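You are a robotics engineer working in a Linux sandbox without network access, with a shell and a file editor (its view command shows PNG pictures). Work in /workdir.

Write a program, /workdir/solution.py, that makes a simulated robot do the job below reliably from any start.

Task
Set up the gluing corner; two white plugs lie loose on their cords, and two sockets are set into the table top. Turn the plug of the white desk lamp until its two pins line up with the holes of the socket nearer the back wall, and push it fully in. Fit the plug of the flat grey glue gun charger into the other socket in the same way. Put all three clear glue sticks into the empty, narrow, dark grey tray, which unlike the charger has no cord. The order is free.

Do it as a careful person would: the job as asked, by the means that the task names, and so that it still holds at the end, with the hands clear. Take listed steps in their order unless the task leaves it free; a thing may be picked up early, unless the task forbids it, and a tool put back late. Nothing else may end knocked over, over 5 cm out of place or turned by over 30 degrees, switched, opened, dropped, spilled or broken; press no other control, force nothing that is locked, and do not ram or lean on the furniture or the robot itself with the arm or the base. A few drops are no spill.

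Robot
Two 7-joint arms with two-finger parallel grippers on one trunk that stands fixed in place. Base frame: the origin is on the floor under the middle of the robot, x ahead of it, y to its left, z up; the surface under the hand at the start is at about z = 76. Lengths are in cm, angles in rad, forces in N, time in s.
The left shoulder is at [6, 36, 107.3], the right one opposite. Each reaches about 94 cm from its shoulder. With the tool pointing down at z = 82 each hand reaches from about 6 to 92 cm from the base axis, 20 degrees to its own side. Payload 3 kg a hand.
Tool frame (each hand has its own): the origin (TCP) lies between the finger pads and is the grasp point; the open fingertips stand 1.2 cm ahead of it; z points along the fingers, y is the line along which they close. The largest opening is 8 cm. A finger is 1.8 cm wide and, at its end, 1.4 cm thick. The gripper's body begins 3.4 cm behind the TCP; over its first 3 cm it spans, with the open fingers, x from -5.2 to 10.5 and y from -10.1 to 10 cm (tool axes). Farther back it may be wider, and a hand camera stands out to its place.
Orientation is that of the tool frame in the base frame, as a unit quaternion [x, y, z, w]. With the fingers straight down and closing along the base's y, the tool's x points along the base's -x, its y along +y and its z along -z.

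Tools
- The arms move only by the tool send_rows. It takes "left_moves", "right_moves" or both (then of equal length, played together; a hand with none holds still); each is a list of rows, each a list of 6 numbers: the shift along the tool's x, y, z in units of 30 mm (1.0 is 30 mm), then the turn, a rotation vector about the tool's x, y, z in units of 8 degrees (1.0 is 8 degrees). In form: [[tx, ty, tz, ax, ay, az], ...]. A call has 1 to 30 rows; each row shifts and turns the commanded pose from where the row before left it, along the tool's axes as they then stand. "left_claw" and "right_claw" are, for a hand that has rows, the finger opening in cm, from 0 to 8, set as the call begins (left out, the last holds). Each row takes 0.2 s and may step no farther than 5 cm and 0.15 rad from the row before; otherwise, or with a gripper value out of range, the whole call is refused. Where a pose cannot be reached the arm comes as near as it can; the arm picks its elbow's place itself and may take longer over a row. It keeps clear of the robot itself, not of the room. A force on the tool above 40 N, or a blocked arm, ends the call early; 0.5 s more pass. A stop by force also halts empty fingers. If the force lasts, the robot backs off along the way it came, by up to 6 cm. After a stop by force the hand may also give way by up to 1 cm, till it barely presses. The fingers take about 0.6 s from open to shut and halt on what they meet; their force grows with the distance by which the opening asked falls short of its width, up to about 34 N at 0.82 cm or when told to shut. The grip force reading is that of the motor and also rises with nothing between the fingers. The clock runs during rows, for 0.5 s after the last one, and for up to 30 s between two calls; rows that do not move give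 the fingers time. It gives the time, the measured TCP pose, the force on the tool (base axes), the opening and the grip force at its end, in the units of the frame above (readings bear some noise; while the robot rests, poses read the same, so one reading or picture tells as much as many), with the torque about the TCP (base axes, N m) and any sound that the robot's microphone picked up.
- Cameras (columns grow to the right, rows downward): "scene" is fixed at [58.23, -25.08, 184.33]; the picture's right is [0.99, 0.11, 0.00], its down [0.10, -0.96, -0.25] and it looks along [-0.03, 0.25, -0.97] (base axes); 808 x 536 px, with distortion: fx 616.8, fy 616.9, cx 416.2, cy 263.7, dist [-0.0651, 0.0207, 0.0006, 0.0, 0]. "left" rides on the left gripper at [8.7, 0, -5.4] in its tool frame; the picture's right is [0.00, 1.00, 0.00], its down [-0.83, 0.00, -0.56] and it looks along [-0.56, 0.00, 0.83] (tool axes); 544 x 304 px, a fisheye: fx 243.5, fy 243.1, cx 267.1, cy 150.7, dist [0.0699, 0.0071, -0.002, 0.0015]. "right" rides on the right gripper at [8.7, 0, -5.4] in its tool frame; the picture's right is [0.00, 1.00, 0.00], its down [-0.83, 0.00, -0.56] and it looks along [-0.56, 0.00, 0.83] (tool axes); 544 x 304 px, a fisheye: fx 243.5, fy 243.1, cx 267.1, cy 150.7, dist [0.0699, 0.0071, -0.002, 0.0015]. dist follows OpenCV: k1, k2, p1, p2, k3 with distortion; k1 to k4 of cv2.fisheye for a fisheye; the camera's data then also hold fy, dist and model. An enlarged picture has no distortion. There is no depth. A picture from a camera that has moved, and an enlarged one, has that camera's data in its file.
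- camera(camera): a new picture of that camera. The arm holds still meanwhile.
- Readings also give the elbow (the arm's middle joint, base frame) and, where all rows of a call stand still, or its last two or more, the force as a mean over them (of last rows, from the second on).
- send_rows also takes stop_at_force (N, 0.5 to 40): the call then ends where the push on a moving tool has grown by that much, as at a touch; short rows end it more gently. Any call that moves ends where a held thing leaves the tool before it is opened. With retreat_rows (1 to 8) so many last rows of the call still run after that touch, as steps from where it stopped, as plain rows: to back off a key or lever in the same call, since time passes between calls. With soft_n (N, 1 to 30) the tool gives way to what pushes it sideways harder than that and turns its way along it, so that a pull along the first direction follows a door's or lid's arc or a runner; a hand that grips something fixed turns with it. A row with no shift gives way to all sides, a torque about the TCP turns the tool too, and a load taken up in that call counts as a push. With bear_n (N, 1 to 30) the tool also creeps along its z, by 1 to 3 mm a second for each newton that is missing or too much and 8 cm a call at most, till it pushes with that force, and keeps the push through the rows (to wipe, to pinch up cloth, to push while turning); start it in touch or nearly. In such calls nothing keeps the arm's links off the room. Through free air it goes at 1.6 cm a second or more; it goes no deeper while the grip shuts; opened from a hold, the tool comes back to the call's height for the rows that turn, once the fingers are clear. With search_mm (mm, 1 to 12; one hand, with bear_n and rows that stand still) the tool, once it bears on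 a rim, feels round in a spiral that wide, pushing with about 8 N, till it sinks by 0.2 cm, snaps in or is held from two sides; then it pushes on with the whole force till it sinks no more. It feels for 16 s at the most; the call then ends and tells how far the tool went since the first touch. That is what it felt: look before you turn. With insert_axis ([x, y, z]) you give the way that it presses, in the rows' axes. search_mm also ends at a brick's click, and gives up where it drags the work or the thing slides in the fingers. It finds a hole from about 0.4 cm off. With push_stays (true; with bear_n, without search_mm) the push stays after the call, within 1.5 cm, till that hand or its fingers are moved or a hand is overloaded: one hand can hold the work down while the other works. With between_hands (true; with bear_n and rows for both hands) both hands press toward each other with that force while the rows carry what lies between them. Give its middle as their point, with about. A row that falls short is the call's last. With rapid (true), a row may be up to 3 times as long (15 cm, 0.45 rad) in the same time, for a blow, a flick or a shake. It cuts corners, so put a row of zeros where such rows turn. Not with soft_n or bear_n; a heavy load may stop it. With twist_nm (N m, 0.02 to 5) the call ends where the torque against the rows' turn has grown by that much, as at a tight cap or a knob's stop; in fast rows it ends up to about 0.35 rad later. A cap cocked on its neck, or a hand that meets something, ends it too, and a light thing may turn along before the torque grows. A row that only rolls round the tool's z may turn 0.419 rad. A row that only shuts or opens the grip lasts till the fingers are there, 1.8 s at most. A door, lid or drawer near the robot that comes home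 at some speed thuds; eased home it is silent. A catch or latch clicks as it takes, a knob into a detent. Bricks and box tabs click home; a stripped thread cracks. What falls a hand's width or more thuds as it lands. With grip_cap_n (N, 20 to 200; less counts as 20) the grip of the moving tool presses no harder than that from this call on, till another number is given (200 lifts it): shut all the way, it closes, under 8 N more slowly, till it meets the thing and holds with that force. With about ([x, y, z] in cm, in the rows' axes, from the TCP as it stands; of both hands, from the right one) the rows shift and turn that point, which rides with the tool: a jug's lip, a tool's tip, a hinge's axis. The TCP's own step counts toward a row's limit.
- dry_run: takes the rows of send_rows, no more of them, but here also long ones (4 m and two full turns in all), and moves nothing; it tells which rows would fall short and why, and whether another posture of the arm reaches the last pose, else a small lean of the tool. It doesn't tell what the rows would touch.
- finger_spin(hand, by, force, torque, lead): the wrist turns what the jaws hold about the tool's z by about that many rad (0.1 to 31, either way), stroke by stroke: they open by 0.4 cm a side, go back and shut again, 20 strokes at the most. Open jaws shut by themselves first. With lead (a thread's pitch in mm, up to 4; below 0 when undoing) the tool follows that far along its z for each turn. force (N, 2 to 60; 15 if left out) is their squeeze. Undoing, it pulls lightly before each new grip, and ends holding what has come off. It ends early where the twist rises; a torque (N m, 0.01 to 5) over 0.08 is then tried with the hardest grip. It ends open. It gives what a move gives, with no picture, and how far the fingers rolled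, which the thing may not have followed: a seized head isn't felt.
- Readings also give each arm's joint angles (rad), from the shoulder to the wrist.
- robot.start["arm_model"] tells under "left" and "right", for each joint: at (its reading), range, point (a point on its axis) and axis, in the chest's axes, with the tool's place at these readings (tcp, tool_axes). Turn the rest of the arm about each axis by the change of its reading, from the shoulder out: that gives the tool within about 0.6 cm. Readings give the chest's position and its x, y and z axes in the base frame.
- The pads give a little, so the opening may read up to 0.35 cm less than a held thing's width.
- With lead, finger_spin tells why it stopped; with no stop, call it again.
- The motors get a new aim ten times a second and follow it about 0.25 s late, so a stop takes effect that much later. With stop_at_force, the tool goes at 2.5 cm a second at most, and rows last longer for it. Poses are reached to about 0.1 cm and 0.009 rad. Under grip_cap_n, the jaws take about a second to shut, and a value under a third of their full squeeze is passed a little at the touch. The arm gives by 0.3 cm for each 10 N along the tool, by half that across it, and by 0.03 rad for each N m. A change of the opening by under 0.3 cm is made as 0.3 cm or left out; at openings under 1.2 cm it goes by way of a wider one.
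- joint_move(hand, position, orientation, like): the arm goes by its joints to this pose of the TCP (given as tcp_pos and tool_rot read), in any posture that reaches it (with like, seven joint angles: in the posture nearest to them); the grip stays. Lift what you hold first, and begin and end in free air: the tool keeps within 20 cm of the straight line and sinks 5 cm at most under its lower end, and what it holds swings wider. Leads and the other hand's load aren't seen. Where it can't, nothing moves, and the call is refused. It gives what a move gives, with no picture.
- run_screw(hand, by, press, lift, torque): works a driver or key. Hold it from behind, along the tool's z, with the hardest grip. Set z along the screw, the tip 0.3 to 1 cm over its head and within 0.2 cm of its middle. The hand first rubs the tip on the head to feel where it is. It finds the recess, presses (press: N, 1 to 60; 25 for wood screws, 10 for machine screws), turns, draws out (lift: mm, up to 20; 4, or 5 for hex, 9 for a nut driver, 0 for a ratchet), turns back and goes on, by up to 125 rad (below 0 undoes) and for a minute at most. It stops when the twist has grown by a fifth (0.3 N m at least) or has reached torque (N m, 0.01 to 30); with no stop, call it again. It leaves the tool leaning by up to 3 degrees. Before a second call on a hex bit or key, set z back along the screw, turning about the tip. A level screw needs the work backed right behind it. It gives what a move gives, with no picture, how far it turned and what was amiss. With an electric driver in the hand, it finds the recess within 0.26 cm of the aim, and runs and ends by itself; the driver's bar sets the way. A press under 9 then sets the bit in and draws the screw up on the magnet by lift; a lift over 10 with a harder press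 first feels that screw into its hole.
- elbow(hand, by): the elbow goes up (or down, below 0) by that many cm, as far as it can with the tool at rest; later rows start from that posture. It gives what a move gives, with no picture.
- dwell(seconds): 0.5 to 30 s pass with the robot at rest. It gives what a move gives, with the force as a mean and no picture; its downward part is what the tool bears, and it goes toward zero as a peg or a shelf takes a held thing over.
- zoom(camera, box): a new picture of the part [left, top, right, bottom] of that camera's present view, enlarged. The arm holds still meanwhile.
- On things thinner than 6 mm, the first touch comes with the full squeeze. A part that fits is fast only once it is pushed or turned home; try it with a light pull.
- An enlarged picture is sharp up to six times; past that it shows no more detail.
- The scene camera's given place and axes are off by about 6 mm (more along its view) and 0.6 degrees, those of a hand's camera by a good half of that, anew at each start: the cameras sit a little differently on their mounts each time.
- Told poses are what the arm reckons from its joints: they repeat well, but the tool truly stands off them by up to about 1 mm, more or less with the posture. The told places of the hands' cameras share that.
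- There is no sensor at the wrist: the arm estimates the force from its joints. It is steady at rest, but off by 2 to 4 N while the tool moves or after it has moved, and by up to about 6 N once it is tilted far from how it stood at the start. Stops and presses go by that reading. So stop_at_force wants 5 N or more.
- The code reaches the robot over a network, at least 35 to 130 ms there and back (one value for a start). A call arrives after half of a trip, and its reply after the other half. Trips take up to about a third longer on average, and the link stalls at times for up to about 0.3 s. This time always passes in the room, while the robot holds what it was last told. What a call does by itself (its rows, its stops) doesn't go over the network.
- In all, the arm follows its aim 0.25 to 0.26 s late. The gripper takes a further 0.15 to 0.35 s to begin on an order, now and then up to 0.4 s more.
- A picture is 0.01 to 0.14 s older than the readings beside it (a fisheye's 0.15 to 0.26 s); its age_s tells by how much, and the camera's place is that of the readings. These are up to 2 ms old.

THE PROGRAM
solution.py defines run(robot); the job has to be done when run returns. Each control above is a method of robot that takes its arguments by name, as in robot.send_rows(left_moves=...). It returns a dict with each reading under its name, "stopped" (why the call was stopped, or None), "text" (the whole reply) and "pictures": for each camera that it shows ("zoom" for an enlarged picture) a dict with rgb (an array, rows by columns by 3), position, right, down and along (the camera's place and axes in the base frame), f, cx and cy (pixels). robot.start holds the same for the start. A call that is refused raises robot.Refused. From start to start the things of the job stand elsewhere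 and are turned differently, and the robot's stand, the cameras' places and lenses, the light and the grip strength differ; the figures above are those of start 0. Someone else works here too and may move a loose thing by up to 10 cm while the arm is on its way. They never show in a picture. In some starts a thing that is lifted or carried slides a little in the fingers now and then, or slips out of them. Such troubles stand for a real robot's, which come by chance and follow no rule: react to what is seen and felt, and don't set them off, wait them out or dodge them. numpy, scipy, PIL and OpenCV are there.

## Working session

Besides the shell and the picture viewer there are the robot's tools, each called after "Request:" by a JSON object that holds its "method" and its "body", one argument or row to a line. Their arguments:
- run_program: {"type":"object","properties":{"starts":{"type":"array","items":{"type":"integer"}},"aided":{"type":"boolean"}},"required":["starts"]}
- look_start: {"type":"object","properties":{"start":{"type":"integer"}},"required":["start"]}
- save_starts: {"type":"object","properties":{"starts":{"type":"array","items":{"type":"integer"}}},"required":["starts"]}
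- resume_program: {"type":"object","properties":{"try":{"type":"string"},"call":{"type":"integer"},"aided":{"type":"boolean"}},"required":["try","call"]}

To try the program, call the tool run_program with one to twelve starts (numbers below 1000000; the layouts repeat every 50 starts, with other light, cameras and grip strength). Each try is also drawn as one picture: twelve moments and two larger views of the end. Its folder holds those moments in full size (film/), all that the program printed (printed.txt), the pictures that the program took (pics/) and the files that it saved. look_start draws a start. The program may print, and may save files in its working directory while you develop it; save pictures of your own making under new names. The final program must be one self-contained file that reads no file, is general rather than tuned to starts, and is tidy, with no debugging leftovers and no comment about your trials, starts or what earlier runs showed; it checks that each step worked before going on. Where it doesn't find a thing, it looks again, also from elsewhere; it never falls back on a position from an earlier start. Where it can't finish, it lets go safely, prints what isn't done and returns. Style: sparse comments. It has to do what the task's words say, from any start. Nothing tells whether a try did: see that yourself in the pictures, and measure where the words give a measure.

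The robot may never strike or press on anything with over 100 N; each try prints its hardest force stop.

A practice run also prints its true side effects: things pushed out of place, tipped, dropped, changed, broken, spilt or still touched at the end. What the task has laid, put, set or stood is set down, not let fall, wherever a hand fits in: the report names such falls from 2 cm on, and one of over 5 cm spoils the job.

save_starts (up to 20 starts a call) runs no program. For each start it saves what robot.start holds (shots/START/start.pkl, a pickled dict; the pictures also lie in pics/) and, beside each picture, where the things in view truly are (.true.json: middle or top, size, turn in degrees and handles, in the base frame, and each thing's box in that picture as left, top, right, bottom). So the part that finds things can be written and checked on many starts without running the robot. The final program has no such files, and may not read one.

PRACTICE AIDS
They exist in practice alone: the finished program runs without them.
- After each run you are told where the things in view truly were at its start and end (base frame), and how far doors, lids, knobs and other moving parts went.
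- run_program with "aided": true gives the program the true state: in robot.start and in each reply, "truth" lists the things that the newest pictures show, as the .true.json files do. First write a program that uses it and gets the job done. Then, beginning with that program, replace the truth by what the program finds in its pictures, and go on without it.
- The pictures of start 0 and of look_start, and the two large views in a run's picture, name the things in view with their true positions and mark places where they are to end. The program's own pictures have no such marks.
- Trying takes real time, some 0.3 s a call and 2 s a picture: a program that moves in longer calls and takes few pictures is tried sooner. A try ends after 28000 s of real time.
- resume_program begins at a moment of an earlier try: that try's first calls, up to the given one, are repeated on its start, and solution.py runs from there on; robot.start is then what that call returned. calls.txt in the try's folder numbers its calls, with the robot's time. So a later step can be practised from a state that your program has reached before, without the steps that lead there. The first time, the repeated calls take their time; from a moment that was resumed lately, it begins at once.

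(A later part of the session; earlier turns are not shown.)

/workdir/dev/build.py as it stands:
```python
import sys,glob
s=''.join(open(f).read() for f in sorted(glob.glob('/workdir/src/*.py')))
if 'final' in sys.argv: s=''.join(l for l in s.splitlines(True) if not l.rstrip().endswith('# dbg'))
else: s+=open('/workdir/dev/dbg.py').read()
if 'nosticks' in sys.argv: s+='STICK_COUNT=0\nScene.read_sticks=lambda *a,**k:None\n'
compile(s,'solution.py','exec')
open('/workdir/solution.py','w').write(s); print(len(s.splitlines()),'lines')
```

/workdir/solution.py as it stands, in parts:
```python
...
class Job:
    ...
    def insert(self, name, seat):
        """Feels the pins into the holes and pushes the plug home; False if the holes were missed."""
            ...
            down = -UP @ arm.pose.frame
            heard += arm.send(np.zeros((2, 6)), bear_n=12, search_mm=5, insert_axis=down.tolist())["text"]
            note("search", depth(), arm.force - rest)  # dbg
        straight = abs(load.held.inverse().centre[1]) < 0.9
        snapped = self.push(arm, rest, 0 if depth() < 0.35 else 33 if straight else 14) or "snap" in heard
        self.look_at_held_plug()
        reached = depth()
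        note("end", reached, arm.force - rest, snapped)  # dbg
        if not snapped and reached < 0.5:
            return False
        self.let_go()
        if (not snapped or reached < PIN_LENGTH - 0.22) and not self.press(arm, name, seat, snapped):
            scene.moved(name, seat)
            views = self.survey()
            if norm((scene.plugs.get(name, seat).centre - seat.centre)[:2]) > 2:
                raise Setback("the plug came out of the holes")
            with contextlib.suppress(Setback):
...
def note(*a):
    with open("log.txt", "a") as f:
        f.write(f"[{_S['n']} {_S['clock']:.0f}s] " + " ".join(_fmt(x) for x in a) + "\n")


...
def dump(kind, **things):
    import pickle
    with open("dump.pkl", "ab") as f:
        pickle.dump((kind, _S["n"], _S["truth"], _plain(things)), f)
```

```bash
cd /workdir; for f in runs/07[0-9]_*/log.txt runs/06[0-9]_*/log.txt; do grep -a -E "\] end .*False|\] pressed " $f | awk -v f=$(basename $(dirname $f)) '/\] end /{printf "%s%s: %s", (n++?"\n":""), f, $0; p=1; next} p{printf "  || %s", $0; p=0} END{if(n)print ""}'; done | sed 's/\[[0-9]* [0-9]*s\]//g' | awk '$3<1.2' | cut -c1-130 | tail -40
```

```text
071_start669:  end 0.73 [12.60 -1.48 -1.64] False  ||  pressed [-0.40 -0.08 0.39] False
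071_start672:  end 0.56 [18.40 0.96 -2.66] False  ||  pressed [-0.08 0.02 0.17] True
075_start651:  end 0.01 [3.38 -0.87 -2.29] False
075_start651:  end -0.10 [1.56 -0.64 7.55] False
075_start651:  end 0.38 [4.19 2.80 1.33] False
075_start651:  end 0.46 [5.89 0.24 2.13] False
075_start655:  end 1.11 [6.41 1.39 4.39] False  ||  pressed [0.14 -0.06 0.47] False
075_start661:  end 1.14 [14.45 -0.13 -2.75] False  ||  pressed [0.13 -0.12 0.05] True
077_start705:  end 0.45 [-2.98 -1.75 -1.79] False
077_start705:  end 0.37 [-3.75 -2.47 -1.52] False
077_start705:  end 1.18 [9.07 1.53 -1.29] False  ||  pressed [0.01 0.05 0.44] False
077_start705:  end 0.55 [7.24 1.43 -0.11] False  ||  pressed [-1.06 -0.32 0.39] False
077_start705:  end 0.80 [36.51 8.82 -5.34] False  ||  pressed [-0.51 -0.39 1.10] False
077_start710:  end 1.15 [0.38 -0.28 11.13] False  ||  pressed [-0.23 0.09 0.14] True
079_start655:  end 1.02 [-1.29 10.73 -5.46] False  ||  pressed [0.05 -0.15 0.45] False
079_start655:  end 0.57 [9.22 3.03 -2.17] False  ||  pressed [-0.84 -0.16 -0.09] False
079_start710:  end 0.84 [9.02 1.41 1.72] False  ||  pressed [-0.07 0.01 0.16] True
060_start605:  end 0.94 [1.64 2.30 -7.76] False  ||  pressed [0.12 0.05 0.44] False
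060_start620:  end 1.01 [18.66 2.41 -0.13] False  ||  pressed [0.10 0.08 0.70] False
060_start620:  end 0.55 [18.87 3.55 -1.53] False  ||  pressed [0.10 0.01 0.69] False
061_start616:  end 1.18 [12.94 1.88 4.11] False  ||  pressed [-0.11 -0.07 0.74] False
061_start616:  end 0.84 [1.11 -1.55 8.02] False  ||  pressed [0.21 0.02 1.11] False
061_start616:  end 1.06 [10.15 2.93 2.32] False  ||  pressed [-0.14 -0.01 0.82] False
061_start616:  end 1.06 [13.67 0.76 3.92] False  ||  pressed [-0.32 -0.10 0.80] False
061_start616:  end 1.18 [13.77 1.10 -1.35] False  ||  pressed [-0.11 -0.02 0.63] False
061_start618:  end -0.04 [0.91 0.10 -10.90] False
061_start618:  end -0.55 [2.28 -6.09 12.03] False
061_start618:  end -1.80 [2.85 -5.87 1.70] False
063_start605:  end 0.56 [4.40 0.87 -1.04] False  ||  pressed [-0.49 -0.35 0.17] False
063_start616:  end 0.88 [14.33 0.47 5.95] False  ||  pressed [-0.38 -0.24 0.14] True
063_start620:  end 0.81 [3.79 1.20 1.78] False  ||  pressed [-0.28 0.22 0.77] False
063_start620:  end 1.10 [12.38 2.68 0.24] False  ||  pressed [0.25 -0.22 0.67] False
063_start620:  end 0.95 [27.70 4.27 -7.27] False  ||  pressed [0.08 0.11 0.55] False
066_start605:  end 0.46 [9.01 3.37 -2.08] False
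066_start605:  end 0.45 [4.78 1.42 4.78] False
066_start605:  end 0.49 [3.40 1.74 0.69] False
066_start605:  end 1.07 [4.97 0.61 4.17] False  ||  pressed [0.17 -0.24 0.75] False
066_start605:  end 0.55 [7.49 1.15 2.00] False  ||  pressed [-0.72 0.08 -1.83] False
066_start620:  end 0.32 [1.54 1.58 -0.50] False
066_start620:  end 0.62 [17.50 3.69 0.38] False  ||  pressed [0.23 0.20 1.36] False
```

```bash
cd /workdir; cat > /tmp/e1.py <<'EOF'
import sys; sys.path.insert(0,'dev'); from ed import *
sub(J,'if not snapped and reached < 0.5:','if not snapped and reached < 0.6:')
EOF
python3 /tmp/e1.py; python3 dev/build.py final; python3 -m pyflakes solution.py 2>&1 | head; awk 'length>120' solution.py | head; grep -c "dbg\|note(\|dump(" solution.py; python3 -c "import solution"; cp solution.py dev/solution_final_080.py
```

```text
2689 lines
python3.13: No module named pyflakes
            return Pose(np.r_[plug.centre[:2] + move[:2], TABLE_Z - plug_feet(frame)[:, 2].min()], yawed(move[2]) @ frame)
0
```

Request:
{"method": "run_program", "body": {
  "starts": [712,713,714,715,716,717,718,719,720,721,722,723]
}}

```text
start 712: the program ran to its end; ended at 293 s after 163 calls; force stops 0; side effects: none; picture: runs/080_start712/film.png
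truly, at the start (base frame, cm): glue gun charger plug middle [55.8, -25.7, 78.1], turned -24.0 degrees; socket middle [76.0, -22.3, 75.8], turned -94.0 degrees; craft lamp plug middle [91.5, -10.9, 78.1], turned -58.0 degrees; socket middle [95.5, -23.8, 75.8], turned -94.0 degrees; hot glue stick middle [32.7, 11.8, 76.3], turned 53.0 degrees; glue stick tray top [38.5, -1.6, 76.2], turned 64.0 degrees; hot glue stick middle [47.7, -15.9, 76.3], turned -33.0 degrees; hot glue stick middle [32.1, 22.5, 76.3], turned -177.0 degrees; glue gun charger cord middle [56.9, -26.6, 76.9]; silicone glue mat middle [62.9, 21.4, 76.1], turned -92.0 degrees; lamp arm middle [90.3, 23.4, 117.2], turned to -60.0 degrees (shut -60.0, open 60.0); glue gun charger middle [65.1, -14.7, 77.0], turned -128.0 degrees; glue gun trigger middle [44.1, 46.0, 83.6], slid to -0.0 (shut 0.0, open 0.8); polishing cloth middle [71.0, -58.2, 88.3], its own corners [[59.2, -44.2, 88.3], [56.9, -69.0, 88.3], [82.0, -71.6, 88.3], [84.3, -46.8, 88.4]], 100% lying open; glue stick tray middle [38.5, -1.6, 76.9], turned 64.0 degrees; cordless glue gun middle [43.9, 44.1, 82.4], turned -94.0 degrees
truly, at the end (base frame, cm): glue gun charger plug middle [76.0, -22.3, 77.2], turned 86.0 degrees; socket middle [76.0, -22.3, 75.8], turned -94.0 degrees; craft lamp plug middle [95.5, -23.7, 77.2], turned -94.0 degrees; socket middle [95.5, -23.8, 75.8], turned -94.0 degrees; hot glue stick middle [37.1, -0.8, 76.6], turned 64.0 degrees; glue stick tray top [38.4, -1.5, 76.2], turned 64.0 degrees; hot glue stick middle [38.8, -1.6, 76.6], turned 66.0 degrees; hot glue stick middle [36.3, -0.5, 76.5], turned -116.0 degrees; glue gun trigger middle [44.1, 46.0, 83.6], slid to -0.0 (shut 0.0, open 0.8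); cordless glue gun middle [43.9, 44.1, 82.4], turned -94.0 degrees; polishing cloth middle [71.0, -58.2, 88.3], its own corners [[59.2, -44.2, 88.3], [56.9, -69.0, 88.3], [82.0, -71.6, 88.3], [84.3, -46.8, 88.4]], 100% lying open; three-stone rhinestone strip middle [59.8, 61.4, 76.1], turned -148.0 degrees; jewelled butterfly candle holder middle [66.8, 55.9, 77.8], turned 150.0 degrees; four-stone rhinestone strip middle [62.5, 64.0, 76.1], turned 101.0 degrees; four-stone rhinestone strip middle [63.1, 64.3, 76.1], turned 103.0 degrees; four-stone rhinestone strip middle [63.6, 64.4, 76.1], turned 101.0 degrees
truly, parts that move: lamp arm turns from -60 (shut) to 60 (open) degrees: -60 at the start, -60 to -60 on the way, -60 at the end; glue gun trigger slides from 0 (shut) to 8 (open) mm: -0 at the start, -0 to -0 on the way, -0 at the end; spray paint button slides from 0 (shut) to 2 (open) mm: -0 at the start, -0 to -0 on the way, -0 at the end; lamp key slides from 0 (shut) to 2 (open) mm: -0 at the start, -0 to -0 on the way, -0 at the end

start 713: the program ran to its end; ended at 309 s after 155 calls; force stops 0; side effects: none; picture: runs/080_start713/film.png
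truly, at the start (base frame, cm): glue gun charger plug middle [48.8, -25.4, 78.1], turned 39.0 degrees; socket middle [73.3, -28.3, 75.8], turned -95.0 degrees; craft lamp plug middle [79.1, -14.6, 78.1], turned 114.0 degrees; socket middle [92.7, -30.1, 75.8], turned -95.0 degrees; hot glue stick middle [28.2, 9.6, 76.3], turned -121.0 degrees; glue stick tray top [46.7, -2.3, 76.2], turned 23.0 degrees; hot glue stick middle [42.2, -17.6, 76.3], turned 115.0 degrees; hot glue stick middle [28.4, -7.5, 76.3], turned -93.0 degrees; glue stick tray middle [46.7, -2.3, 76.9], turned 23.0 degrees; polishing cloth middle [67.6, -64.1, 88.3], its own corners [[56.1, -49.9, 88.3], [53.4, -74.7, 88.3], [78.4, -77.7, 88.3], [81.1, -52.9, 88.4]], 100% lying open; glue gun charger cord middle [56.9, -23.3, 77.6]; silicone glue mat middle [60.9, 15.6, 76.1], turned -93.0 degrees; glue gun charger middle [62.0, -9.2, 77.0], turned -95.0 degrees; spray paint button middle [89.1, -52.9, 104.4], slid to -0.0 (shut 0.0, open 0.2); glue gun switch middle [42.7, 42.4, 89.1], slid to 0.0 (shut 0.0, open 0.7); silver spray paint middle [89.1, -52.9, 95.8], turned -95.0 degrees
truly, at the end (base frame, cm): glue gun charger plug middle [73.3, -28.3, 77.2], turned 85.0 degrees; socket middle [73.3, -28.3, 75.8], turned -95.0 degrees; craft lamp plug middle [92.7, -30.1, 77.2], turned 85.0 degrees; socket middle [92.7, -30.1, 75.8], turned -95.0 degrees; hot glue stick middle [47.5, -4.4, 76.6], turned -156.0 degrees; glue stick tray top [46.7, -2.3, 76.2], turned 24.0 degrees; hot glue stick middle [46.9, -3.3, 76.6], turned -156.0 degrees; hot glue stick middle [46.8, -2.2, 76.6], turned -157.0 degrees; glue gun switch middle [42.7, 42.4, 89.1], slid to 0.0 (shut 0.0, open 0.7); cordless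 glue gun middle [42.3, 38.6, 82.4], turned -95.0 degrees; polishing cloth middle [67.6, -64.1, 88.3], its own corners [[56.1, -49.9, 88.3], [53.4, -74.7, 88.3], [78.4, -77.7, 88.3], [81.1, -52.9, 88.4]], 100% lying open; jewelled butterfly candle holder middle [65.4, 50.0, 77.8], turned 149.0 degrees; large rhinestone sheet middle [64.9, 59.8, 76.0], turned -78.0 degrees; tweezers middle [61.8, 68.1, 76.5], turned 2.0 degrees; tweezers leg middle [61.2, 68.5, 76.4], turned to -0.0 degrees (shut 0.0, open 4.0); wax gem picker middle [63.4, 71.5, 76.3], turned -9.0 degrees
truly, parts that move: spray paint button slides from 0 (shut) to 2 (open) mm: -0 at the start, -0 to -0 on the way, -0 at the end; glue gun switch slides from 0 (shut) to 7 (open) mm: 0 at the start, 0 to 0 on the way, 0 at the end; lamp key slides from 0 (shut) to 2 (open) mm: -0 at the start, -0 to -0 on the way, -0 at the end; tweezers leg turns from 0 (shut) to 4 (open) degrees: -0 at the start, -0 to -0 on the way, -0 at the end

start 714: the program ran to its end; ended at 319 s after 166 calls; force stops 0; side effects: none; picture: runs/080_start714/film.png
truly, at the start (base frame, cm): glue gun charger plug middle [60.0, -14.6, 78.1], turned 160.0 degrees; socket middle [74.1, -22.3, 75.8], turned -88.0 degrees; craft lamp plug middle [72.5, -5.2, 77.8], turned -24.0 degrees; socket middle [93.6, -21.7, 75.8], turned -88.0 degrees; hot glue stick middle [25.0, 23.9, 76.3], turned -36.0 degrees; glue stick tray top [35.4, 6.7, 76.2], turned 174.0 degrees; hot glue stick middle [33.4, -22.4, 76.3], turned -140.0 degrees; hot glue stick middle [25.8, -1.8, 76.3], turned 105.0 degrees; lamp arm middle [83.7, 24.7, 117.2], turned to -60.0 degrees (shut -60.0, open 60.0); silicone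 glue mat middle [56.6, 19.8, 76.1], turned -86.0 degrees; glue gun charger cord middle [63.5, -10.9, 78.5]; polishing cloth middle [72.8, -58.5, 88.3], its own corners [[59.6, -45.8, 88.3], [59.9, -70.7, 88.3], [85.2, -70.7, 88.3], [84.9, -45.8, 88.4]], 100% lying open; plain butterfly candle holder middle [85.9, 23.1, 81.4], turned -96.0 degrees; short candle glass middle [80.3, 42.4, 79.2], turned -88.0 degrees; glue gun charger middle [60.6, -4.7, 77.0], turned -88.0 degrees; spray paint button middle [92.8, -44.8, 104.4], slid to -0.0 (shut 0.0, open 0.2)
truly, at the end (base frame, cm): glue gun charger plug middle [74.1, -22.3, 77.2], turned -88.0 degrees; socket middle [74.1, -22.3, 75.8], turned -88.0 degrees; craft lamp plug middle [93.6, -21.8, 77.2], turned 92.0 degrees; socket middle [93.6, -21.7, 75.8], turned -88.0 degrees; hot glue stick middle [35.4, 7.3, 76.6], turned -6.0 degrees; glue stick tray top [35.4, 6.7, 76.2], turned 174.0 degrees; hot glue stick middle [35.2, 4.6, 76.6], turned 175.0 degrees; hot glue stick middle [35.9, 8.5, 76.6], turned 173.0 degrees; cordless glue gun middle [35.4, 40.5, 82.4], turned -88.0 degrees; jewelled butterfly candle holder middle [56.9, 54.6, 77.8], turned 156.0 degrees; three-stone rhinestone strip middle [49.4, 59.3, 76.1], turned -142.0 degrees; four-stone rhinestone strip middle [52.5, 60.2, 76.1], turned 107.0 degrees; four-stone rhinestone strip middle [53.0, 60.5, 76.1], turned 105.0 degrees; four-stone rhinestone strip middle [51.9, 62.2, 76.1], turned 107.0 degrees; four-stone rhinestone strip middle [53.5, 60.6, 76.1], turned 104.0 degrees; four-stone rhinestone strip middle [52.4, 62.5, 76.1], turned 109.0 degrees
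truly, parts that move: lamp arm turns from -60 (shut) to 60 (open) degrees: -60 at the start, -60 to -60 on the way, -60 at the end; spray paint button slides from 0 (shut) to 2 (open) mm: -0 at the start, -0 to -0 on the way, -0 at the end; lamp key slides from 0 (shut) to 2 (open) mm: -0 at the start, -0 to -0 on the way, -0 at the end; glue gun switch slides from 0 (shut) to 7 (open) mm: 0 at the start, 0 to 0 on the way, 0 at the end; glue gun trigger slides from 0 (shut) to 8 (open) mm: -0 at the start, -0 to -0 on the way, -0 at the end

start 715: the program ran to its end; ended at 293 s after 158 calls; force stops 0; side effects: none; picture: runs/080_start715/film.png
truly, at the start (base frame, cm): glue gun charger plug middle [75.9, -36.5, 78.1], turned -128.0 degrees; socket middle [66.2, -38.7, 75.8], turned -134.0 degrees; craft lamp plug middle [74.5, -25.0, 78.1], turned -23.0 degrees; socket middle [80.3, -52.1, 75.8], turned -134.0 degrees; hot glue stick middle [66.5, 30.9, 76.3], turned 138.0 degrees; glue stick tray top [54.6, -2.6, 76.2], turned 93.0 degrees; hot glue stick middle [54.1, -18.6, 76.3], turned -32.0 degrees; hot glue stick middle [62.7, 21.3, 76.3], turned 81.0 degrees; glue stick tray middle [54.6, -2.6, 76.9], turned 93.0 degrees; polishing cloth middle [39.6, -63.3, 88.3], its own corners [[39.3, -44.9, 88.3], [21.8, -62.7, 88.3], [39.6, -80.6, 88.3], [57.1, -62.8, 88.4]], 100% lying open; glue gun charger cord middle [68.8, -28.5, 77.4]; spray paint button middle [63.4, -67.7, 104.4], slid to -0.0 (shut 0.0, open 0.2); silver spray paint middle [63.4, -67.7, 95.8], turned -134.0 degrees; glue gun charger middle [69.1, -16.7, 77.0], turned -134.0 degrees; craft lamp cord middle [79.8, -34.4, 77.4]; silicone glue mat middle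 [83.7, 3.5, 76.1], turned -131.0 degrees
truly, at the end (base frame, cm): glue gun charger plug middle [66.2, -38.7, 77.2], turned -134.0 degrees; socket middle [66.2, -38.7, 75.8], turned -134.0 degrees; craft lamp plug middle [80.3, -52.1, 77.2], turned 46.0 degrees; socket middle [80.3, -52.1, 75.8], turned -134.0 degrees; hot glue stick middle [53.0, -2.6, 76.6], turned 92.0 degrees; glue stick tray top [54.4, -2.6, 76.2], turned 93.0 degrees; hot glue stick middle [55.6, -2.8, 76.6], turned -91.0 degrees; hot glue stick middle [53.9, -2.4, 76.6], turned 91.0 degrees; polishing cloth middle [39.6, -63.3, 88.3], its own corners [[39.3, -44.9, 88.3], [21.8, -62.7, 88.3], [39.6, -80.6, 88.3], [57.1, -62.8, 88.4]], 100% lying open; spray paint button middle [63.4, -67.7, 104.4], slid to -0.0 (shut 0.0, open 0.2); silver spray paint middle [63.4, -67.7, 95.8], turned -134.0 degrees; spray bottle middle [53.0, -77.2, 101.5], turned -134.0 degrees; glue gun charger cord middle [60.8, -29.6, 76.9]; thread spool middle [40.5, -90.7, 98.6], turned 26.0 degrees
truly, parts that move: spray paint button slides from 0 (shut) to 2 (open) mm: -0 at the start, -0 to -0 on the way, -0 at the end; top craft chest drawer slides from 0 (shut) to 343 (open) mm: 0 at the start, 0 to 0 on the way, 0 at the end; lamp key slides from 0 (shut) to 2 (open) mm: -0 at the start, -0 to -0 on the way, -0 at the end

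start 716: the program ran to its end; ended at 314 s after 165 calls; force stops 0; side effects: none; picture: runs/080_start716/film.png
truly, at the start (base frame, cm): glue gun charger plug middle [63.4, -7.2, 78.1], turned -44.0 degrees; socket middle [75.6, -23.5, 75.8], turned -130.0 degrees; craft lamp plug middle [84.7, -13.5, 78.0], turned -121.0 degrees; socket middle [90.5, -36.0, 75.8], turned -130.0 degrees; hot glue stick middle [68.7, 33.8, 76.3], turned -59.0 degrees; glue stick tray top [64.5, 8.3, 76.2], turned -26.0 degrees; hot glue stick middle [43.2, -1.9, 76.3], turned -74.0 degrees; hot glue stick middle [57.6, 14.6, 76.3], turned 55.0 degrees; glue gun charger cord middle [66.6, -9.5, 78.1]; polishing cloth middle [50.6, -49.8, 88.3], its own corners [[49.2, -31.5, 88.3], [32.9, -50.4, 88.3], [51.8, -67.1, 88.3], [68.1, -48.2, 88.4]], 100% lying open; glue stick tray middle [64.5, 8.3, 76.9], turned -26.0 degrees; spray paint button middle [74.7, -52.7, 104.4], slid to -0.0 (shut 0.0, open 0.2); silver spray paint middle [74.7, -52.7, 95.8], turned -130.0 degrees; glue gun charger middle [80.5, -3.6, 77.0], turned -163.0 degrees; spray bottle trigger middle [67.3, -60.0, 110.5], turned to -0.0 degrees (shut 0.0, open 20.0); spray bottle middle [64.9, -62.8, 101.5], turned -130.0 degrees
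truly, at the end (base frame, cm): glue gun charger plug middle [75.6, -23.5, 77.2], turned 50.0 degrees; socket middle [75.6, -23.5, 75.8], turned -130.0 degrees; craft lamp plug middle [90.5, -36.0, 77.3], turned -130.0 degrees; socket middle [90.5, -36.0, 75.8], turned -130.0 degrees; hot glue stick middle [64.9, 9.1, 76.6], turned -26.0 degrees; glue stick tray top [64.5, 8.4, 76.2], turned -26.0 degrees; hot glue stick middle [63.8, 6.9, 76.6], turned -26.0 degrees; hot glue stick middle [64.7, 8.4, 76.6], turned 153.0 degrees; polishing cloth middle [50.6, -49.8, 88.3], its own corners [[49.2, -31.5, 88.3], [32.9, -50.4, 88.3], [51.8, -67.1, 88.3], [68.1, -48.2, 88.4]], 100% lying open; spray bottle trigger middle [67.3, -60.0, 110.5], turned to -0.0 degrees (shut 0.0, open 20.0); spray bottle middle [64.9, -62.8, 101.5], turned -130.0 degrees; thread spool middle [53.3, -77.2, 98.6], turned 30.0 degrees; second left findings cabinet drawer middle [55.5, -79.0, 105.5], slid to 0.0 (shut 0.0, open 12.5); spray paint button middle [74.7, -52.7, 104.4], slid to -0.0 (shut 0.0, open 0.2); top left findings cabinet drawer middle [55.5, -79.0, 112.8], slid to 0.0 (shut 0.0, open 12.5); thread spool middle [53.3, -77.2, 91.3], turned -130.0 degrees
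truly, parts that move: spray paint button slides from 0 (shut) to 2 (open) mm: -0 at the start, -0 to -0 on the way, -0 at the end; spray bottle trigger turns from 0 (shut) to 20 (open) degrees: -0 at the start, -0 to -0 on the way, -0 at the end; second left findings cabinet drawer slides from 0 (shut) to 125 (open) mm: 0 at the start, 0 to 0 on the way, 0 at the end; top left findings cabinet drawer slides from 0 (shut) to 125 (open) mm: 0 at the start, 0 to 0 on the way, 0 at the end; third left findings cabinet drawer slides from 0 (shut) to 125 (open) mm: 0 at the start, 0 to 0 on the way, 0 at the end; top craft chest drawer slides from 0 (shut) to 343 (open) mm: 0 at the start, 0 to 0 on the way, 0 at the end; glue gun trigger slides from 0 (shut) to 8 (open) mm: -0 at the start, -0 to -0 on the way, -0 at the end; lamp key slides from 0 (shut) to 2 (open) mm: -0 at the start, -0 to -0 on the way, -0 at the end

start 717: the program ran to its end; ended at 292 s after 148 calls; force stops 0; side effects: none; picture: runs/080_start717/film.png
truly, at the start (base frame, cm): glue gun charger plug middle [46.7, -29.2, 78.1], turned -75.0 degrees; socket middle [70.9, -29.4, 75.8], turned -94.0 degrees; craft lamp plug middle [66.6, -13.3, 78.1], turned 98.0 degrees; socket middle [90.4, -30.6, 75.8], turned -94.0 degrees; hot glue stick middle [24.8, 24.4, 76.3], turned -133.0 degrees; glue stick tray top [37.6, -10.4, 76.2], turned 39.0 degrees; hot glue stick middle [49.0, -16.4, 76.3], turned -56.0 degrees; hot glue stick middle [30.7, 13.1, 76.3], turned 13.0 degrees; lamp arm middle [84.6, 16.5, 117.2], turned to -60.0 degrees (shut -60.0, open 60.0); silicone glue mat middle [57.3, 14.1, 76.1], turned -91.0 degrees; polishing cloth middle [66.3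, -65.4, 88.3], its own corners [[54.4, -51.5, 88.3], [52.4, -76.4, 88.3], [77.5, -78.6, 88.3], [79.5, -53.8, 88.4]], 100% lying open; glue gun charger cord middle [46.2, -25.4, 77.0]; spray paint button middle [87.4, -53.5, 104.4], slid to -0.0 (shut 0.0, open 0.2); glue gun switch middle [38.2, 40.3, 89.1], slid to 0.0 (shut 0.0, open 0.7); silver spray paint middle [87.4, -53.5, 95.8], turned -94.0 degrees; glue gun charger middle [56.5, -14.1, 77.2], turned -127.0 degrees
truly, at the end (base frame, cm): glue gun charger plug middle [70.9, -29.4, 77.2], turned -93.0 degrees; socket middle [70.9, -29.4, 75.8], turned -94.0 degrees; craft lamp plug middle [90.4, -30.6, 77.2], turned 87.0 degrees; socket middle [90.4, -30.6, 75.8], turned -94.0 degrees; hot glue stick middle [36.3, -8.7, 76.5], turned -141.0 degrees; glue stick tray top [37.7, -10.4, 76.2], turned 39.0 degrees; hot glue stick middle [37.0, -9.3, 76.6], turned -141.0 degrees; hot glue stick middle [38.3, -10.9, 76.6], turned 40.0 degrees; glue gun switch middle [38.2, 40.3, 89.1], slid to 0.0 (shut 0.0, open 0.7); glue gun trigger middle [38.1, 38.4, 83.6], slid to -0.0 (shut 0.0, open 0.8); cordless glue gun middle [37.9, 36.6, 82.4], turned -94.0 degrees; jewelled butterfly candle holder middle [60.7, 48.7, 77.8], turned 150.0 degrees; four-stone rhinestone strip middle [56.3, 56.7, 76.1], turned 102.0 degrees; four-stone rhinestone strip middle [56.9, 56.9, 76.1], turned 104.0 degrees; four-stone rhinestone strip middle [57.4, 57.1, 76.1], turned 102.0 degrees; polishing cloth middle [66.3, -65.4, 88.3], its own corners [[54.4, -51.5, 88.3], [52.4, -76.4, 88.3], [77.5, -78.6, 88.3], [79.5, -53.8, 88.4]], 100% lying open
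truly, parts that move: lamp arm turns from -60 (shut) to 60 (open) degrees: -60 at the start, -60 to -60 on the way, -60 at the end; spray paint button slides from 0 (shut) to 2 (open) mm: -0 at the start, -0 to -0 on the way, -0 at the end; glue gun switch slides from 0 (shut) to 7 (open) mm: 0 at the start, 0 to 0 on the way, 0 at the end; lamp key slides from 0 (shut) to 2 (open) mm: -0 at the start, -0 to -0 on the way, -0 at the end; glue gun trigger slides from 0 (shut) to 8 (open) mm: -0 at the start, -0 to -0 on the way, -0 at the end

start 718: the program ran to its end; ended at 1105 s after 414 calls; force stops 0; side effects: none; picture: runs/080_start718/film.png
truly, at the start (base frame, cm): glue gun charger plug middle [84.7, -25.9, 78.1], turned 154.0 degrees; socket middle [72.7, -25.3, 75.8], turned -132.0 degrees; craft lamp plug middle [80.2, -10.6, 78.1], turned 43.0 degrees; socket middle [87.3, -38.3, 75.8], turned -132.0 degrees; hot glue stick middle [60.5, 19.8, 76.3], turned 35.0 degrees; glue stick tray top [64.9, 10.9, 76.2], turned 72.0 degrees; hot glue stick middle [50.4, 5.7, 76.3], turned -71.0 degrees; hot glue stick middle [61.3, 31.6, 76.3], turned -16.0 degrees; glue stick tray middle [64.9, 10.9, 76.9], turned 72.0 degrees; glue gun charger middle [71.4, -14.6, 77.0], turned -30.0 degrees; spray paint button middle [70.8, -54.5, 104.4], slid to -0.0 (shut 0.0, open 0.2); polishing cloth middle [46.9, -50.7, 88.3], its own corners [[46.1, -32.4, 88.3], [29.1, -50.7, 88.3], [47.5, -68.1, 88.3], [64.4, -49.7, 88.4]], 100% lying open; silver spray paint middle [70.8, -54.5, 95.8], turned -132.0 degrees; glue gun charger cord middle [84.2, -18.7, 77.5]; spray bottle trigger middle [63.2, -61.5, 110.5], turned to -0.0 degrees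 (shut 0.0, open 20.0); craft lamp cord middle [88.1, -20.7, 78.8]
truly, at the end (base frame, cm): glue gun charger plug middle [72.8, -25.3, 77.2], turned 48.0 degrees; socket middle [72.7, -25.3, 75.8], turned -132.0 degrees; craft lamp plug middle [87.3, -38.3, 77.2], turned -132.0 degrees; socket middle [87.3, -38.3, 75.8], turned -132.0 degrees; hot glue stick middle [64.0, 11.1, 76.6], turned 72.0 degrees; glue stick tray top [64.9, 10.9, 76.2], turned 72.0 degrees; hot glue stick middle [62.9, 11.3, 76.6], turned -107.0 degrees; hot glue stick middle [65.7, 10.5, 76.6], turned 72.0 degrees; polishing cloth middle [46.9, -50.7, 88.3], its own corners [[46.1, -32.4, 88.3], [29.1, -50.7, 88.3], [47.5, -68.1, 88.3], [64.4, -49.7, 88.4]], 100% lying open; spray bottle trigger middle [63.2, -61.5, 110.5], turned to -0.0 degrees (shut 0.0, open 20.0); spray paint button middle [70.8, -54.5, 104.4], slid to -0.0 (shut 0.0, open 0.2); spray bottle middle [60.7, -64.2, 101.5], turned -132.0 degrees; silver spray paint middle [70.8, -54.5, 95.8], turned -132.0 degrees; acrylic ice crystal middle [48.5, -78.1, 104.5], turned -168.0 degrees
truly, parts that move: spray paint button slides from 0 (shut) to 2 (open) mm: -0 at the start, -0 to -0 on the way, -0 at the end; spray bottle trigger turns from 0 (shut) to 20 (open) degrees: -0 at the start, -0 to -0 on the way, -0 at the end; second left findings cabinet drawer slides from 0 (shut) to 125 (open) mm: 0 at the start, 0 to 0 on the way, 0 at the end; top left findings cabinet drawer slides from 0 (shut) to 125 (open) mm: 0 at the start, 0 to 0 on the way, 0 at the end; third left findings cabinet drawer slides from 0 (shut) to 125 (open) mm: 0 at the start, 0 to 0 on the way, 0 at the end; lamp key slides from 0 (shut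) to 2 (open) mm: -0 at the start, -0 to -0 on the way, -0 at the end
Setback (lamp): the cord cannot be reached

start 719: the program ran to its end; ended at 342 s after 177 calls; force stops 0; side effects: none; picture: runs/080_start719/film.png
truly, at the start (base frame, cm): glue gun charger plug middle [77.1, -20.3, 78.1], turned -79.0 degrees; socket middle [69.0, -33.1, 75.8], turned -129.0 degrees; craft lamp plug middle [81.5, -34.3, 78.1], turned -68.0 degrees; socket middle [84.2, -45.3, 75.8], turned -129.0 degrees; hot glue stick middle [63.6, 14.2, 76.3], turned 28.0 degrees; glue stick tray top [51.5, 18.5, 76.2], turned -44.0 degrees; hot glue stick middle [30.8, -1.8, 76.3], turned 85.0 degrees; hot glue stick middle [55.8, 29.4, 76.3], turned 104.0 degrees; glue stick tray middle [51.5, 18.5, 76.9], turned -44.0 degrees; glue gun charger cord middle [69.5, -17.5, 77.0]; glue gun charger middle [63.5, -6.0, 77.0], turned -89.0 degrees; polishing cloth middle [44.6, -59.8, 88.3], its own corners [[42.7, -41.6, 88.3], [26.8, -60.8, 88.3], [46.1, -77.1, 88.3], [62.0, -57.9, 88.4]], 100% lying open; craft lamp cord middle [82.8, -34.1, 77.2]; silver spray paint middle [68.7, -62.3, 95.8], turned -129.0 degrees; glue gun switch middle [82.4, 42.8, 89.1], slid to 0.0 (shut 0.0, open 0.7); spray paint button middle [68.7, -62.3, 104.4], slid to -0.0 (shut 0.0, open 0.2)
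truly, at the end (base frame, cm): glue gun charger plug middle [69.0, -33.1, 77.2], turned -129.0 degrees; socket middle [69.0, -33.1, 75.8], turned -129.0 degrees; craft lamp plug middle [84.2, -45.3, 77.2], turned -128.0 degrees; socket middle [84.2, -45.3, 75.8], turned -129.0 degrees; hot glue stick middle [51.4, 18.1, 76.5], turned -46.0 degrees; glue stick tray top [51.8, 18.7, 76.2], turned -45.0 degrees; hot glue stick middle [52.0, 18.6, 76.5], turned 134.0 degrees; hot glue stick middle [51.7, 18.3, 77.1], turned 134.0 degrees; polishing cloth middle [44.6, -59.8, 88.3], its own corners [[42.7, -41.6, 88.3], [26.8, -60.8, 88.3], [46.1, -77.1, 88.3], [62.0, -57.9, 88.4]], 100% lying open; spray paint button middle [68.7, -62.3, 104.4], slid to -0.0 (shut 0.0, open 0.2); glue gun charger cord middle [64.7, -25.8, 77.0]; spray bottle trigger middle [61.4, -69.7, 110.5], turned to -0.0 degrees (shut 0.0, open 20.0); silver spray paint middle [68.7, -62.3, 95.8], turned -129.0 degrees; glue stick tray middle [51.8, 18.7, 76.9], turned -45.0 degrees; glue gun charger middle [63.7, -12.9, 77.0], turned -107.0 degrees; spray bottle middle [59.1, -72.6, 101.5], turned -129.0 degrees
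truly, parts that move: glue gun switch slides from 0 (shut) to 7 (open) mm: 0 at the start, 0 to 0 on the way, 0 at the end; spray paint button slides from 0 (shut) to 2 (open) mm: -0 at the start, -0 to -0 on the way, -0 at the end; spray bottle trigger turns from 0 (shut) to 20 (open) degrees: -0 at the start, -0 to -0 on the way, -0 at the end; top craft chest drawer slides from 0 (shut) to 343 (open) mm: 0 at the start, 0 to 0 on the way, 0 at the end; bottom left findings cabinet drawer slides from 0 (shut) to 125 (open) mm: 0 at the start, 0 to 0 on the way, 0 at the end; lamp key slides from 0 (shut) to 2 (open) mm: -0 at the start, -0 to -0 on the way, -0 at the end
Setback (lamp): the thing slipped out

start 720: the program ran to its end; ended at 1798 s after 790 calls; force stops 1, the hardest at 40 N; side effects: none; picture: runs/080_start720/film.png
truly, at the start (base frame, cm): glue gun charger plug middle [74.7, -17.0, 78.1], turned 30.0 degrees; socket middle [75.2, -24.3, 75.8], turned -89.0 degrees; craft lamp plug middle [86.9, -20.7, 78.1], turned -155.0 degrees; socket middle [94.7, -23.9, 75.8], turned -89.0 degrees; hot glue stick middle [35.9, 9.2, 76.3], turned -68.0 degrees; glue stick tray top [43.8, -4.8, 76.2], turned -14.0 degrees; hot glue stick middle [40.5, -28.1, 76.3], turned 17.0 degrees; hot glue stick middle [43.8, 8.1, 76.3], turned 93.0 degrees; lamp arm middle [85.0, 22.6, 117.2], turned to -60.0 degrees (shut -60.0, open 60.0); silicone glue mat middle [58.0, 17.9, 76.1], turned -86.0 degrees; glue stick tray middle [43.8, -4.8, 76.9], turned -14.0 degrees; plain butterfly candle holder middle [87.2, 21.0, 81.4], turned -97.0 degrees; lamp key middle [86.4, 0.9, 78.0], slid to -0.0 (shut 0.0, open 0.2); craft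 lamp middle [91.2, 1.1, 95.9], turned -89.0 degrees; glue gun charger cord middle [82.1, -20.2, 77.7]; polishing cloth middle [73.7, -60.5, 88.3], its own corners [[60.6, -47.7, 88.3], [60.8, -72.7, 88.3], [86.0, -72.8, 88.3], [85.8, -47.9, 88.4]], 100% lying open
truly, at the end (base frame, cm): glue gun charger plug middle [75.2, -24.3, 77.2], turned 91.0 degrees; socket middle [75.2, -24.3, 75.8], turned -89.0 degrees; craft lamp plug middle [90.1, -24.2, 78.3], turned -110.0 degrees; socket middle [94.7, -23.9, 75.8], turned -89.0 degrees; hot glue stick middle [44.6, -2.4, 76.6], turned -15.0 degrees; glue stick tray top [43.9, -4.4, 76.2], turned -13.0 degrees; hot glue stick middle [43.8, -4.6, 76.6], turned -16.0 degrees; hot glue stick middle [43.5, -5.6, 76.6], turned 164.0 degrees; cordless glue gun middle [36.8, 38.6, 82.4], turned -89.0 degrees; three-stone rhinestone strip middle [50.9, 57.4, 76.1], turned -143.0 degrees; jewelled butterfly candle holder middle [58.4, 52.6, 77.8], turned 155.0 degrees; four-stone rhinestone strip middle [53.4, 60.3, 76.1], turned 107.0 degrees; four-stone rhinestone strip middle [53.9, 60.6, 76.1], turned 109.0 degrees; three-stone rhinestone strip middle [52.8, 62.0, 76.1], turned 113.0 degrees; four-stone rhinestone strip middle [54.5, 60.8, 76.1], turned 107.0 degrees; three-stone rhinestone strip middle [53.4, 62.3, 76.1], turned 111.0 degrees
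truly, parts that move: lamp arm turns from -60 (shut) to 60 (open) degrees: -60 at the start, -60 to -60 on the way, -60 at the end; lamp key slides from 0 (shut) to 2 (open) mm: -0 at the start, -0 to -0 on the way, -0 at the end; spray paint button slides from 0 (shut) to 2 (open) mm: -0 at the start, -0 to -0 on the way, -0 at the end; glue gun switch slides from 0 (shut) to 7 (open) mm: 0 at the start, 0 to 0 on the way, 0 at the end
Setback (lamp): the plug does not go fully in
Setback (lamp): the thing was held back
Setback (lamp): the thing cannot be carried there in this grasp
Setback (lamp): the plug does not go fully in
Setback (lamp): the fingers came down on something
Setback (lamp): the fingers came down on something
Setback (lamp): the plug does not go fully in
Setback (lamp): the plug does not go fully in
Setback (lamp): the pins do not find the holes
Not done: the lamp's plug is not in its socket

start 721: the program ran to its end; ended at 312 s after 150 calls; force stops 0; side effects: none; picture: runs/080_start721/film.png
truly, at the start (base frame, cm): glue gun charger plug middle [81.0, -25.0, 78.1], turned -177.0 degrees; socket middle [72.8, -19.7, 75.8], turned -94.0 degrees; craft lamp plug middle [74.9, -2.5, 78.1], turned -175.0 degrees; socket middle [92.2, -21.2, 75.8], turned -94.0 degrees; hot glue stick middle [34.7, 23.2, 76.3], turned -93.0 degrees; glue stick tray top [40.4, 8.2, 76.2], turned -3.0 degrees; hot glue stick middle [21.9, -20.0, 76.3], turned -89.0 degrees; hot glue stick middle [27.7, 6.7, 76.3], turned 138.0 degrees; silicone glue mat middle [59.8, 24.0, 76.1], turned -92.0 degrees; polishing cloth middle [67.6, -55.6, 88.3], its own corners [[55.9, -41.5, 88.3], [53.5, -66.4, 88.3], [78.6, -69.0, 88.3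], [81.0, -44.2, 88.4]], 100% lying open; glue stick tray middle [40.4, 8.2, 76.9], turned -3.0 degrees; plain butterfly candle holder middle [89.3, 24.1, 81.4], turned -102.0 degrees; glue gun trigger middle [41.0, 48.6, 83.6], slid to -0.0 (shut 0.0, open 0.8); cordless glue gun middle [40.9, 46.8, 82.4], turned -94.0 degrees; lamp key middle [86.4, 4.3, 78.0], slid to -0.0 (shut 0.0, open 0.2); short candle glass middle [85.8, 44.0, 79.2], turned -94.0 degrees
truly, at the end (base frame, cm): glue gun charger plug middle [72.8, -19.7, 77.2], turned -95.0 degrees; socket middle [72.8, -19.7, 75.8], turned -94.0 degrees; craft lamp plug middle [92.2, -21.2, 77.2], turned -94.0 degrees; socket middle [92.2, -21.2, 75.8], turned -94.0 degrees; hot glue stick middle [40.3, 7.4, 76.6], turned 176.0 degrees; glue stick tray top [40.4, 8.6, 76.2], turned -2.0 degrees; hot glue stick middle [40.3, 6.3, 76.5], turned -2.0 degrees; hot glue stick middle [40.4, 8.8, 76.6], turned 175.0 degrees; glue gun switch middle [41.2, 50.6, 89.1], slid to 0.0 (shut 0.0, open 0.7); glue gun trigger middle [41.0, 48.6, 83.6], slid to -0.0 (shut 0.0, open 0.8); cordless glue gun middle [40.9, 46.8, 82.4], turned -94.0 degrees; three-stone rhinestone strip middle [56.8, 64.0, 76.1], turned -148.0 degrees; jewelled butterfly candle holder middle [63.8, 58.6, 77.8], turned 150.0 degrees; four-stone rhinestone strip middle [59.6, 66.6, 76.1], turned 101.0 degrees; four-stone rhinestone strip middle [60.1, 66.9, 76.1], turned 103.0 degrees; four-stone rhinestone strip middle [60.7, 67.0, 76.1], turned 101.0 degrees
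truly, parts that move: glue gun trigger slides from 0 (shut) to 8 (open) mm: -0 at the start, -0 to -0 on the way, -0 at the end; lamp key slides from 0 (shut) to 2 (open) mm: -0 at the start, -0 to -0 on the way, -0 at the end; spray paint button slides from 0 (shut) to 2 (open) mm: -0 at the start, -0 to -0 on the way, -0 at the end; glue gun switch slides from 0 (shut) to 7 (open) mm: 0 at the start, 0 to 0 on the way, 0 at the end

start 722: the program ran to its end; ended at 324 s after 156 calls; force stops 0; side effects: none; picture: runs/080_start722/film.png
truly, at the start (base frame, cm): glue gun charger plug middle [50.2, -22.5, 78.1], turned 65.0 degrees; socket middle [71.7, -30.0, 75.8], turned -93.0 degrees; craft lamp plug middle [80.7, -24.4, 78.1], turned 146.0 degrees; socket middle [91.1, -31.0, 75.8], turned -93.0 degrees; hot glue stick middle [38.8, 2.5, 76.3], turned -140.0 degrees; glue stick tray top [41.7, -10.9, 76.2], turned -88.0 degrees; hot glue stick middle [41.2, -20.8, 76.3], turned -169.0 degrees; hot glue stick middle [32.3, -10.7, 76.3], turned -70.0 degrees; silicone glue mat middle [57.7, 13.4, 76.1], turned -91.0 degrees; glue gun charger middle [59.6, -11.3, 77.0], turned -93.0 degrees; glue stick tray middle [41.7, -10.9, 76.9], turned -88.0 degrees; polishing cloth middle [67.4, -65.9, 88.3], its own corners [[55.3, -52.2, 88.3], [53.5, -77.1, 88.3], [78.7, -79.1, 88.3], [80.4, -54.3, 88.4]], 100% lying open; glue gun charger cord middle [58.3, -23.2, 77.2]; lamp arm middle [85.0, 16.0, 117.2], turned to -60.0 degrees (shut -60.0, open 60.0); lamp key middle [84.7, -5.6, 78.0], slid to -0.0 (shut 0.0, open 0.2); plain butterfly candle holder middle [87.1, 14.3, 81.4], turned -101.0 degrees
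truly, at the end (base frame, cm): glue gun charger plug middle [71.7, -29.9, 77.2], turned 87.0 degrees; socket middle [71.7, -30.0, 75.8], turned -93.0 degrees; craft lamp plug middle [91.1, -31.0, 77.2], turned -93.0 degrees; socket middle [91.1, -31.0, 75.8], turned -93.0 degrees; hot glue stick middle [41.9, -11.0, 76.6], turned -88.0 degrees; glue stick tray top [42.1, -10.9, 76.2], turned -88.0 degrees; hot glue stick middle [40.9, -11.1, 76.6], turned -85.0 degrees; hot glue stick middle [40.0, -11.0, 76.6], turned -86.0 degrees; glue gun trigger middle [38.3, 37.6, 83.6], slid to -0.0 (shut 0.0, open 0.8); cordless glue gun middle [38.2, 35.8, 82.4], turned -93.0 degrees; three-stone rhinestone strip middle [53.7, 53.4, 76.1], turned -147.0 degrees; jewelled butterfly candle holder middle [60.8, 48.0, 77.8], turned 151.0 degrees; four-stone rhinestone strip middle [56.4, 56.0, 76.1], turned 103.0 degrees; four-stone rhinestone strip middle [56.9, 56.3, 76.1], turned 104.0 degrees; four-stone rhinestone strip middle [57.4, 56.4, 76.1], turned 102.0 degrees; four-stone rhinestone strip middle [58.5, 56.8, 76.1], turned 99.0 degrees
truly, parts that move: lamp arm turns from -60 (shut) to 60 (open) degrees: -60 at the start, -60 to -60 on the way, -60 at the end; lamp key slides from 0 (shut) to 2 (open) mm: -0 at the start, -0 to -0 on the way, -0 at the end; spray paint button slides from 0 (shut) to 2 (open) mm: -0 at the start, -0 to -0 on the way, -0 at the end; glue gun trigger slides from 0 (shut) to 8 (open) mm: -0 at the start, -0 to -0 on the way, -0 at the end; glue gun switch slides from 0 (shut) to 7 (open) mm: 0 at the start, 0 to 0 on the way, 0 at the end

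start 723: the program ran to its end; ended at 343 s after 179 calls; force stops 0; side effects: none; picture: runs/080_start723/film.png
truly, at the start (base frame, cm): glue gun charger plug middle [61.3, 0.3, 78.1], turned 22.0 degrees; socket middle [72.8, -22.3, 75.8], turned -128.0 degrees; craft lamp plug middle [82.7, -21.0, 78.1], turned 159.0 degrees; socket middle [88.1, -34.3, 75.8], turned -128.0 degrees; hot glue stick middle [69.6, 33.1, 76.3], turned -53.0 degrees; glue stick tray top [60.6, 11.7, 76.2], turned -129.0 degrees; hot glue stick middle [39.4, -2.9, 76.3], turned -63.0 degrees; hot glue stick middle [54.9, 21.4, 76.3], turned 36.0 degrees; glue gun charger cord middle [65.7, -7.0, 77.4]; glue stick tray middle [60.6, 11.7, 76.9], turned -129.0 degrees; polishing cloth middle [48.6, -49.3, 88.3], its own corners [[46.6, -31.1, 88.3], [30.9, -50.5, 88.3], [50.4, -66.6, 88.3], [66.0, -47.2, 88.4]], 100% lying open; glue gun charger middle [73.6, -0.1, 77.0], turned -128.0 degrees; silver spray paint middle [72.8, -51.5, 95.8], turned -128.0 degrees; spray paint button middle [72.8, -51.5, 104.4], slid to -0.0 (shut 0.0, open 0.2); craft lamp cord middle [88.5, -19.5, 77.0]; spray bottle middle [63.3, -61.9, 101.5], turned -128.0 degrees
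truly, at the end (base frame, cm): glue gun charger plug middle [72.8, -22.3, 77.2], turned 52.0 degrees; socket middle [72.8, -22.3, 75.8], turned -128.0 degrees; craft lamp plug middle [88.1, -34.3, 77.2], turned -128.0 degrees; socket middle [88.1, -34.3, 75.8], turned -128.0 degrees; hot glue stick middle [61.7, 10.8, 76.6], turned -126.0 degrees; glue stick tray top [60.2, 11.8, 76.2], turned -131.0 degrees; hot glue stick middle [58.6, 11.1, 77.4], turned -130.0 degrees; hot glue stick middle [60.3, 12.1, 76.5], turned 49.0 degrees; polishing cloth middle [48.6, -49.3, 88.3], its own corners [[46.6, -31.1, 88.3], [30.9, -50.5, 88.3], [50.4, -66.6, 88.3], [66.0, -47.2, 88.4]], 100% lying open; spray bottle middle [63.3, -61.9, 101.5], turned -128.0 degrees; acrylic ice crystal middle [52.0, -76.6, 104.5], turned -164.0 degrees; thread spool middle [52.2, -76.6, 98.6], turned 32.0 degrees; spray paint button middle [72.8, -51.5, 104.4], slid to -0.0 (shut 0.0, open 0.2); second left findings cabinet drawer middle [54.4, -78.3, 105.5], slid to 0.0 (shut 0.0, open 12.5); thread spool middle [52.2, -76.6, 91.3], turned -128.0 degrees; third left findings cabinet drawer middle [54.4, -78.3, 98.2], slid to 0.0 (shut 0.0, open 12.5)
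truly, parts that move: spray paint button slides from 0 (shut) to 2 (open) mm: -0 at the start, -0 to -0 on the way, -0 at the end; top craft chest drawer slides from 0 (shut) to 343 (open) mm: 0 at the start, 0 to 0 on the way, 0 at the end; glue gun trigger slides from 0 (shut) to 8 (open) mm: -0 at the start, -0 to -0 on the way, -0 at the end; lamp key slides from 0 (shut) to 2 (open) mm: -0 at the start, -0 to -0 on the way, -0 at the end; second left findings cabinet drawer slides from 0 (shut) to 125 (open) mm: 0 at the start, 0 to 0 on the way, 0 at the end; third left findings cabinet drawer slides from 0 (shut) to 125 (open) mm: 0 at the start, 0 to 0 on the way, 0 at the end
```

```bash
cd /workdir; cut -c1-150 runs/080_start723/calls.txt | sed -n 1,90p; cat dev/mn.py
```

```text
1 0.1 s camera
2 1.4 s zoom
3 3.8 s send_rows
4 3.8 s zoom
5 4.2 s zoom
6 4.5 s zoom
7 4.9 s camera
8 7.6 s send_rows
9 9.8 s send_rows
10 9.9 s camera
11 10.0 s zoom
12 10.1 s zoom
13 10.2 s zoom
14 10.3 s zoom
15 10.4 s zoom
16 10.5 s zoom
17 14.0 s zoom
18 19.0 s zoom
19 20.7 s zoom
20 38.3 s zoom
21 38.5 s zoom
22 43.6 s send_rows
23 43.7 s zoom
24 44.0 s zoom
25 46.4 s send_rows
26 48.2 s send_rows
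27 49.4 s send_rows
28 54.5 s send_rows
29 54.5 s zoom
30 55.7 s send_rows
31 55.8 s zoom
32 56.7 s send_rows
33 57.4 s send_rows
34 59.0 s send_rows
35 60.2 s send_rows
36 61.2 s send_rows
37 62.6 s send_rows
38 69.7 s send_rows
39 69.8 s zoom
40 73.2 s send_rows
41 75.0 s send_rows
42 76.1 s send_rows
43 80.8 s send_rows
44 80.8 s zoom
45 82.0 s send_rows
46 82.1 s zoom
47 83.2 s send_rows
48 84.0 s send_rows
49 85.5 s send_rows
50 87.2 s send_rows
51 88.2 s send_rows
52 89.8 s send_rows
53 98.0 s send_rows
54 98.1 s zoom
55 100.9 s send_rows
56 102.7 s send_rows
57 103.8 s send_rows
58 106.1 s send_rows
59 106.2 s zoom
60 107.4 s send_rows
61 107.5 s zoom
62 108.5 s send_rows
63 109.3 s send_rows
64 110.9 s send_rows
65 111.9 s send_rows
66 112.9 s send_rows
67 114.7 s send_rows
68 118.4 s send_rows
69 118.5 s camera
70 118.6 s zoom
71 118.7 s zoom
72 118.8 s zoom
73 118.9 s zoom
74 119.0 s zoom
75 119.0 s zoom
76 122.5 s zoom
77 127.6 s zoom
78 130.6 s zoom
79 146.7 s zoom
80 151.7 s send_rows
81 151.8 s zoom
82 160.6 s send_rows
83 160.6 s zoom
84 165.3 s send_rows
85 167.0 s send_rows
86 168.7 s send_rows
87 168.8 s zoom
88 171.3 s send_rows
89 171.4 s zoom
90 176.9 s send_rows
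# mn.py RUN cols n,n,n [aspect]: montage of the pictures with these numbers
import sys,glob,cv2,numpy as np
d=glob.glob('/workdir/runs/'+sys.argv[1]+'*')[-1]; F=[sorted(glob.glob('%s/pics/%03d_*.png'%(d,int(n))))[0] for n in sys.argv[3].split(',')]
c=int(sys.argv[2]); W=min(1560//c,520); H=int(W*float(sys.argv[4] if len(sys.argv)>4 else 0.62)); I=[]
for f in F:
    im=cv2.imread(f); s=min(W/im.shape[1],H/im.shape[0]); im=cv2.resize(im,None,fx=s,fy=s,interpolation=cv2.INTER_AREA)[:H,:W]; o=np.zeros((H,W,3),np.uint8); o[:im.shape[0],:im.shape[1]]=np.clip(im*(150/np.median(im)),0,255); cv2.putText(o,f.split('/')[-1][:-4],(4,16),0,0.55,(0,255,255),2); I.append(o)
I+=[I[0]*0]*(-len(I)%c); cv2.imwrite('/workdir/dev/a.png',np.vstack([np.hstack(I[i:i+c]) for i in range(0,len(I),c)]))
```

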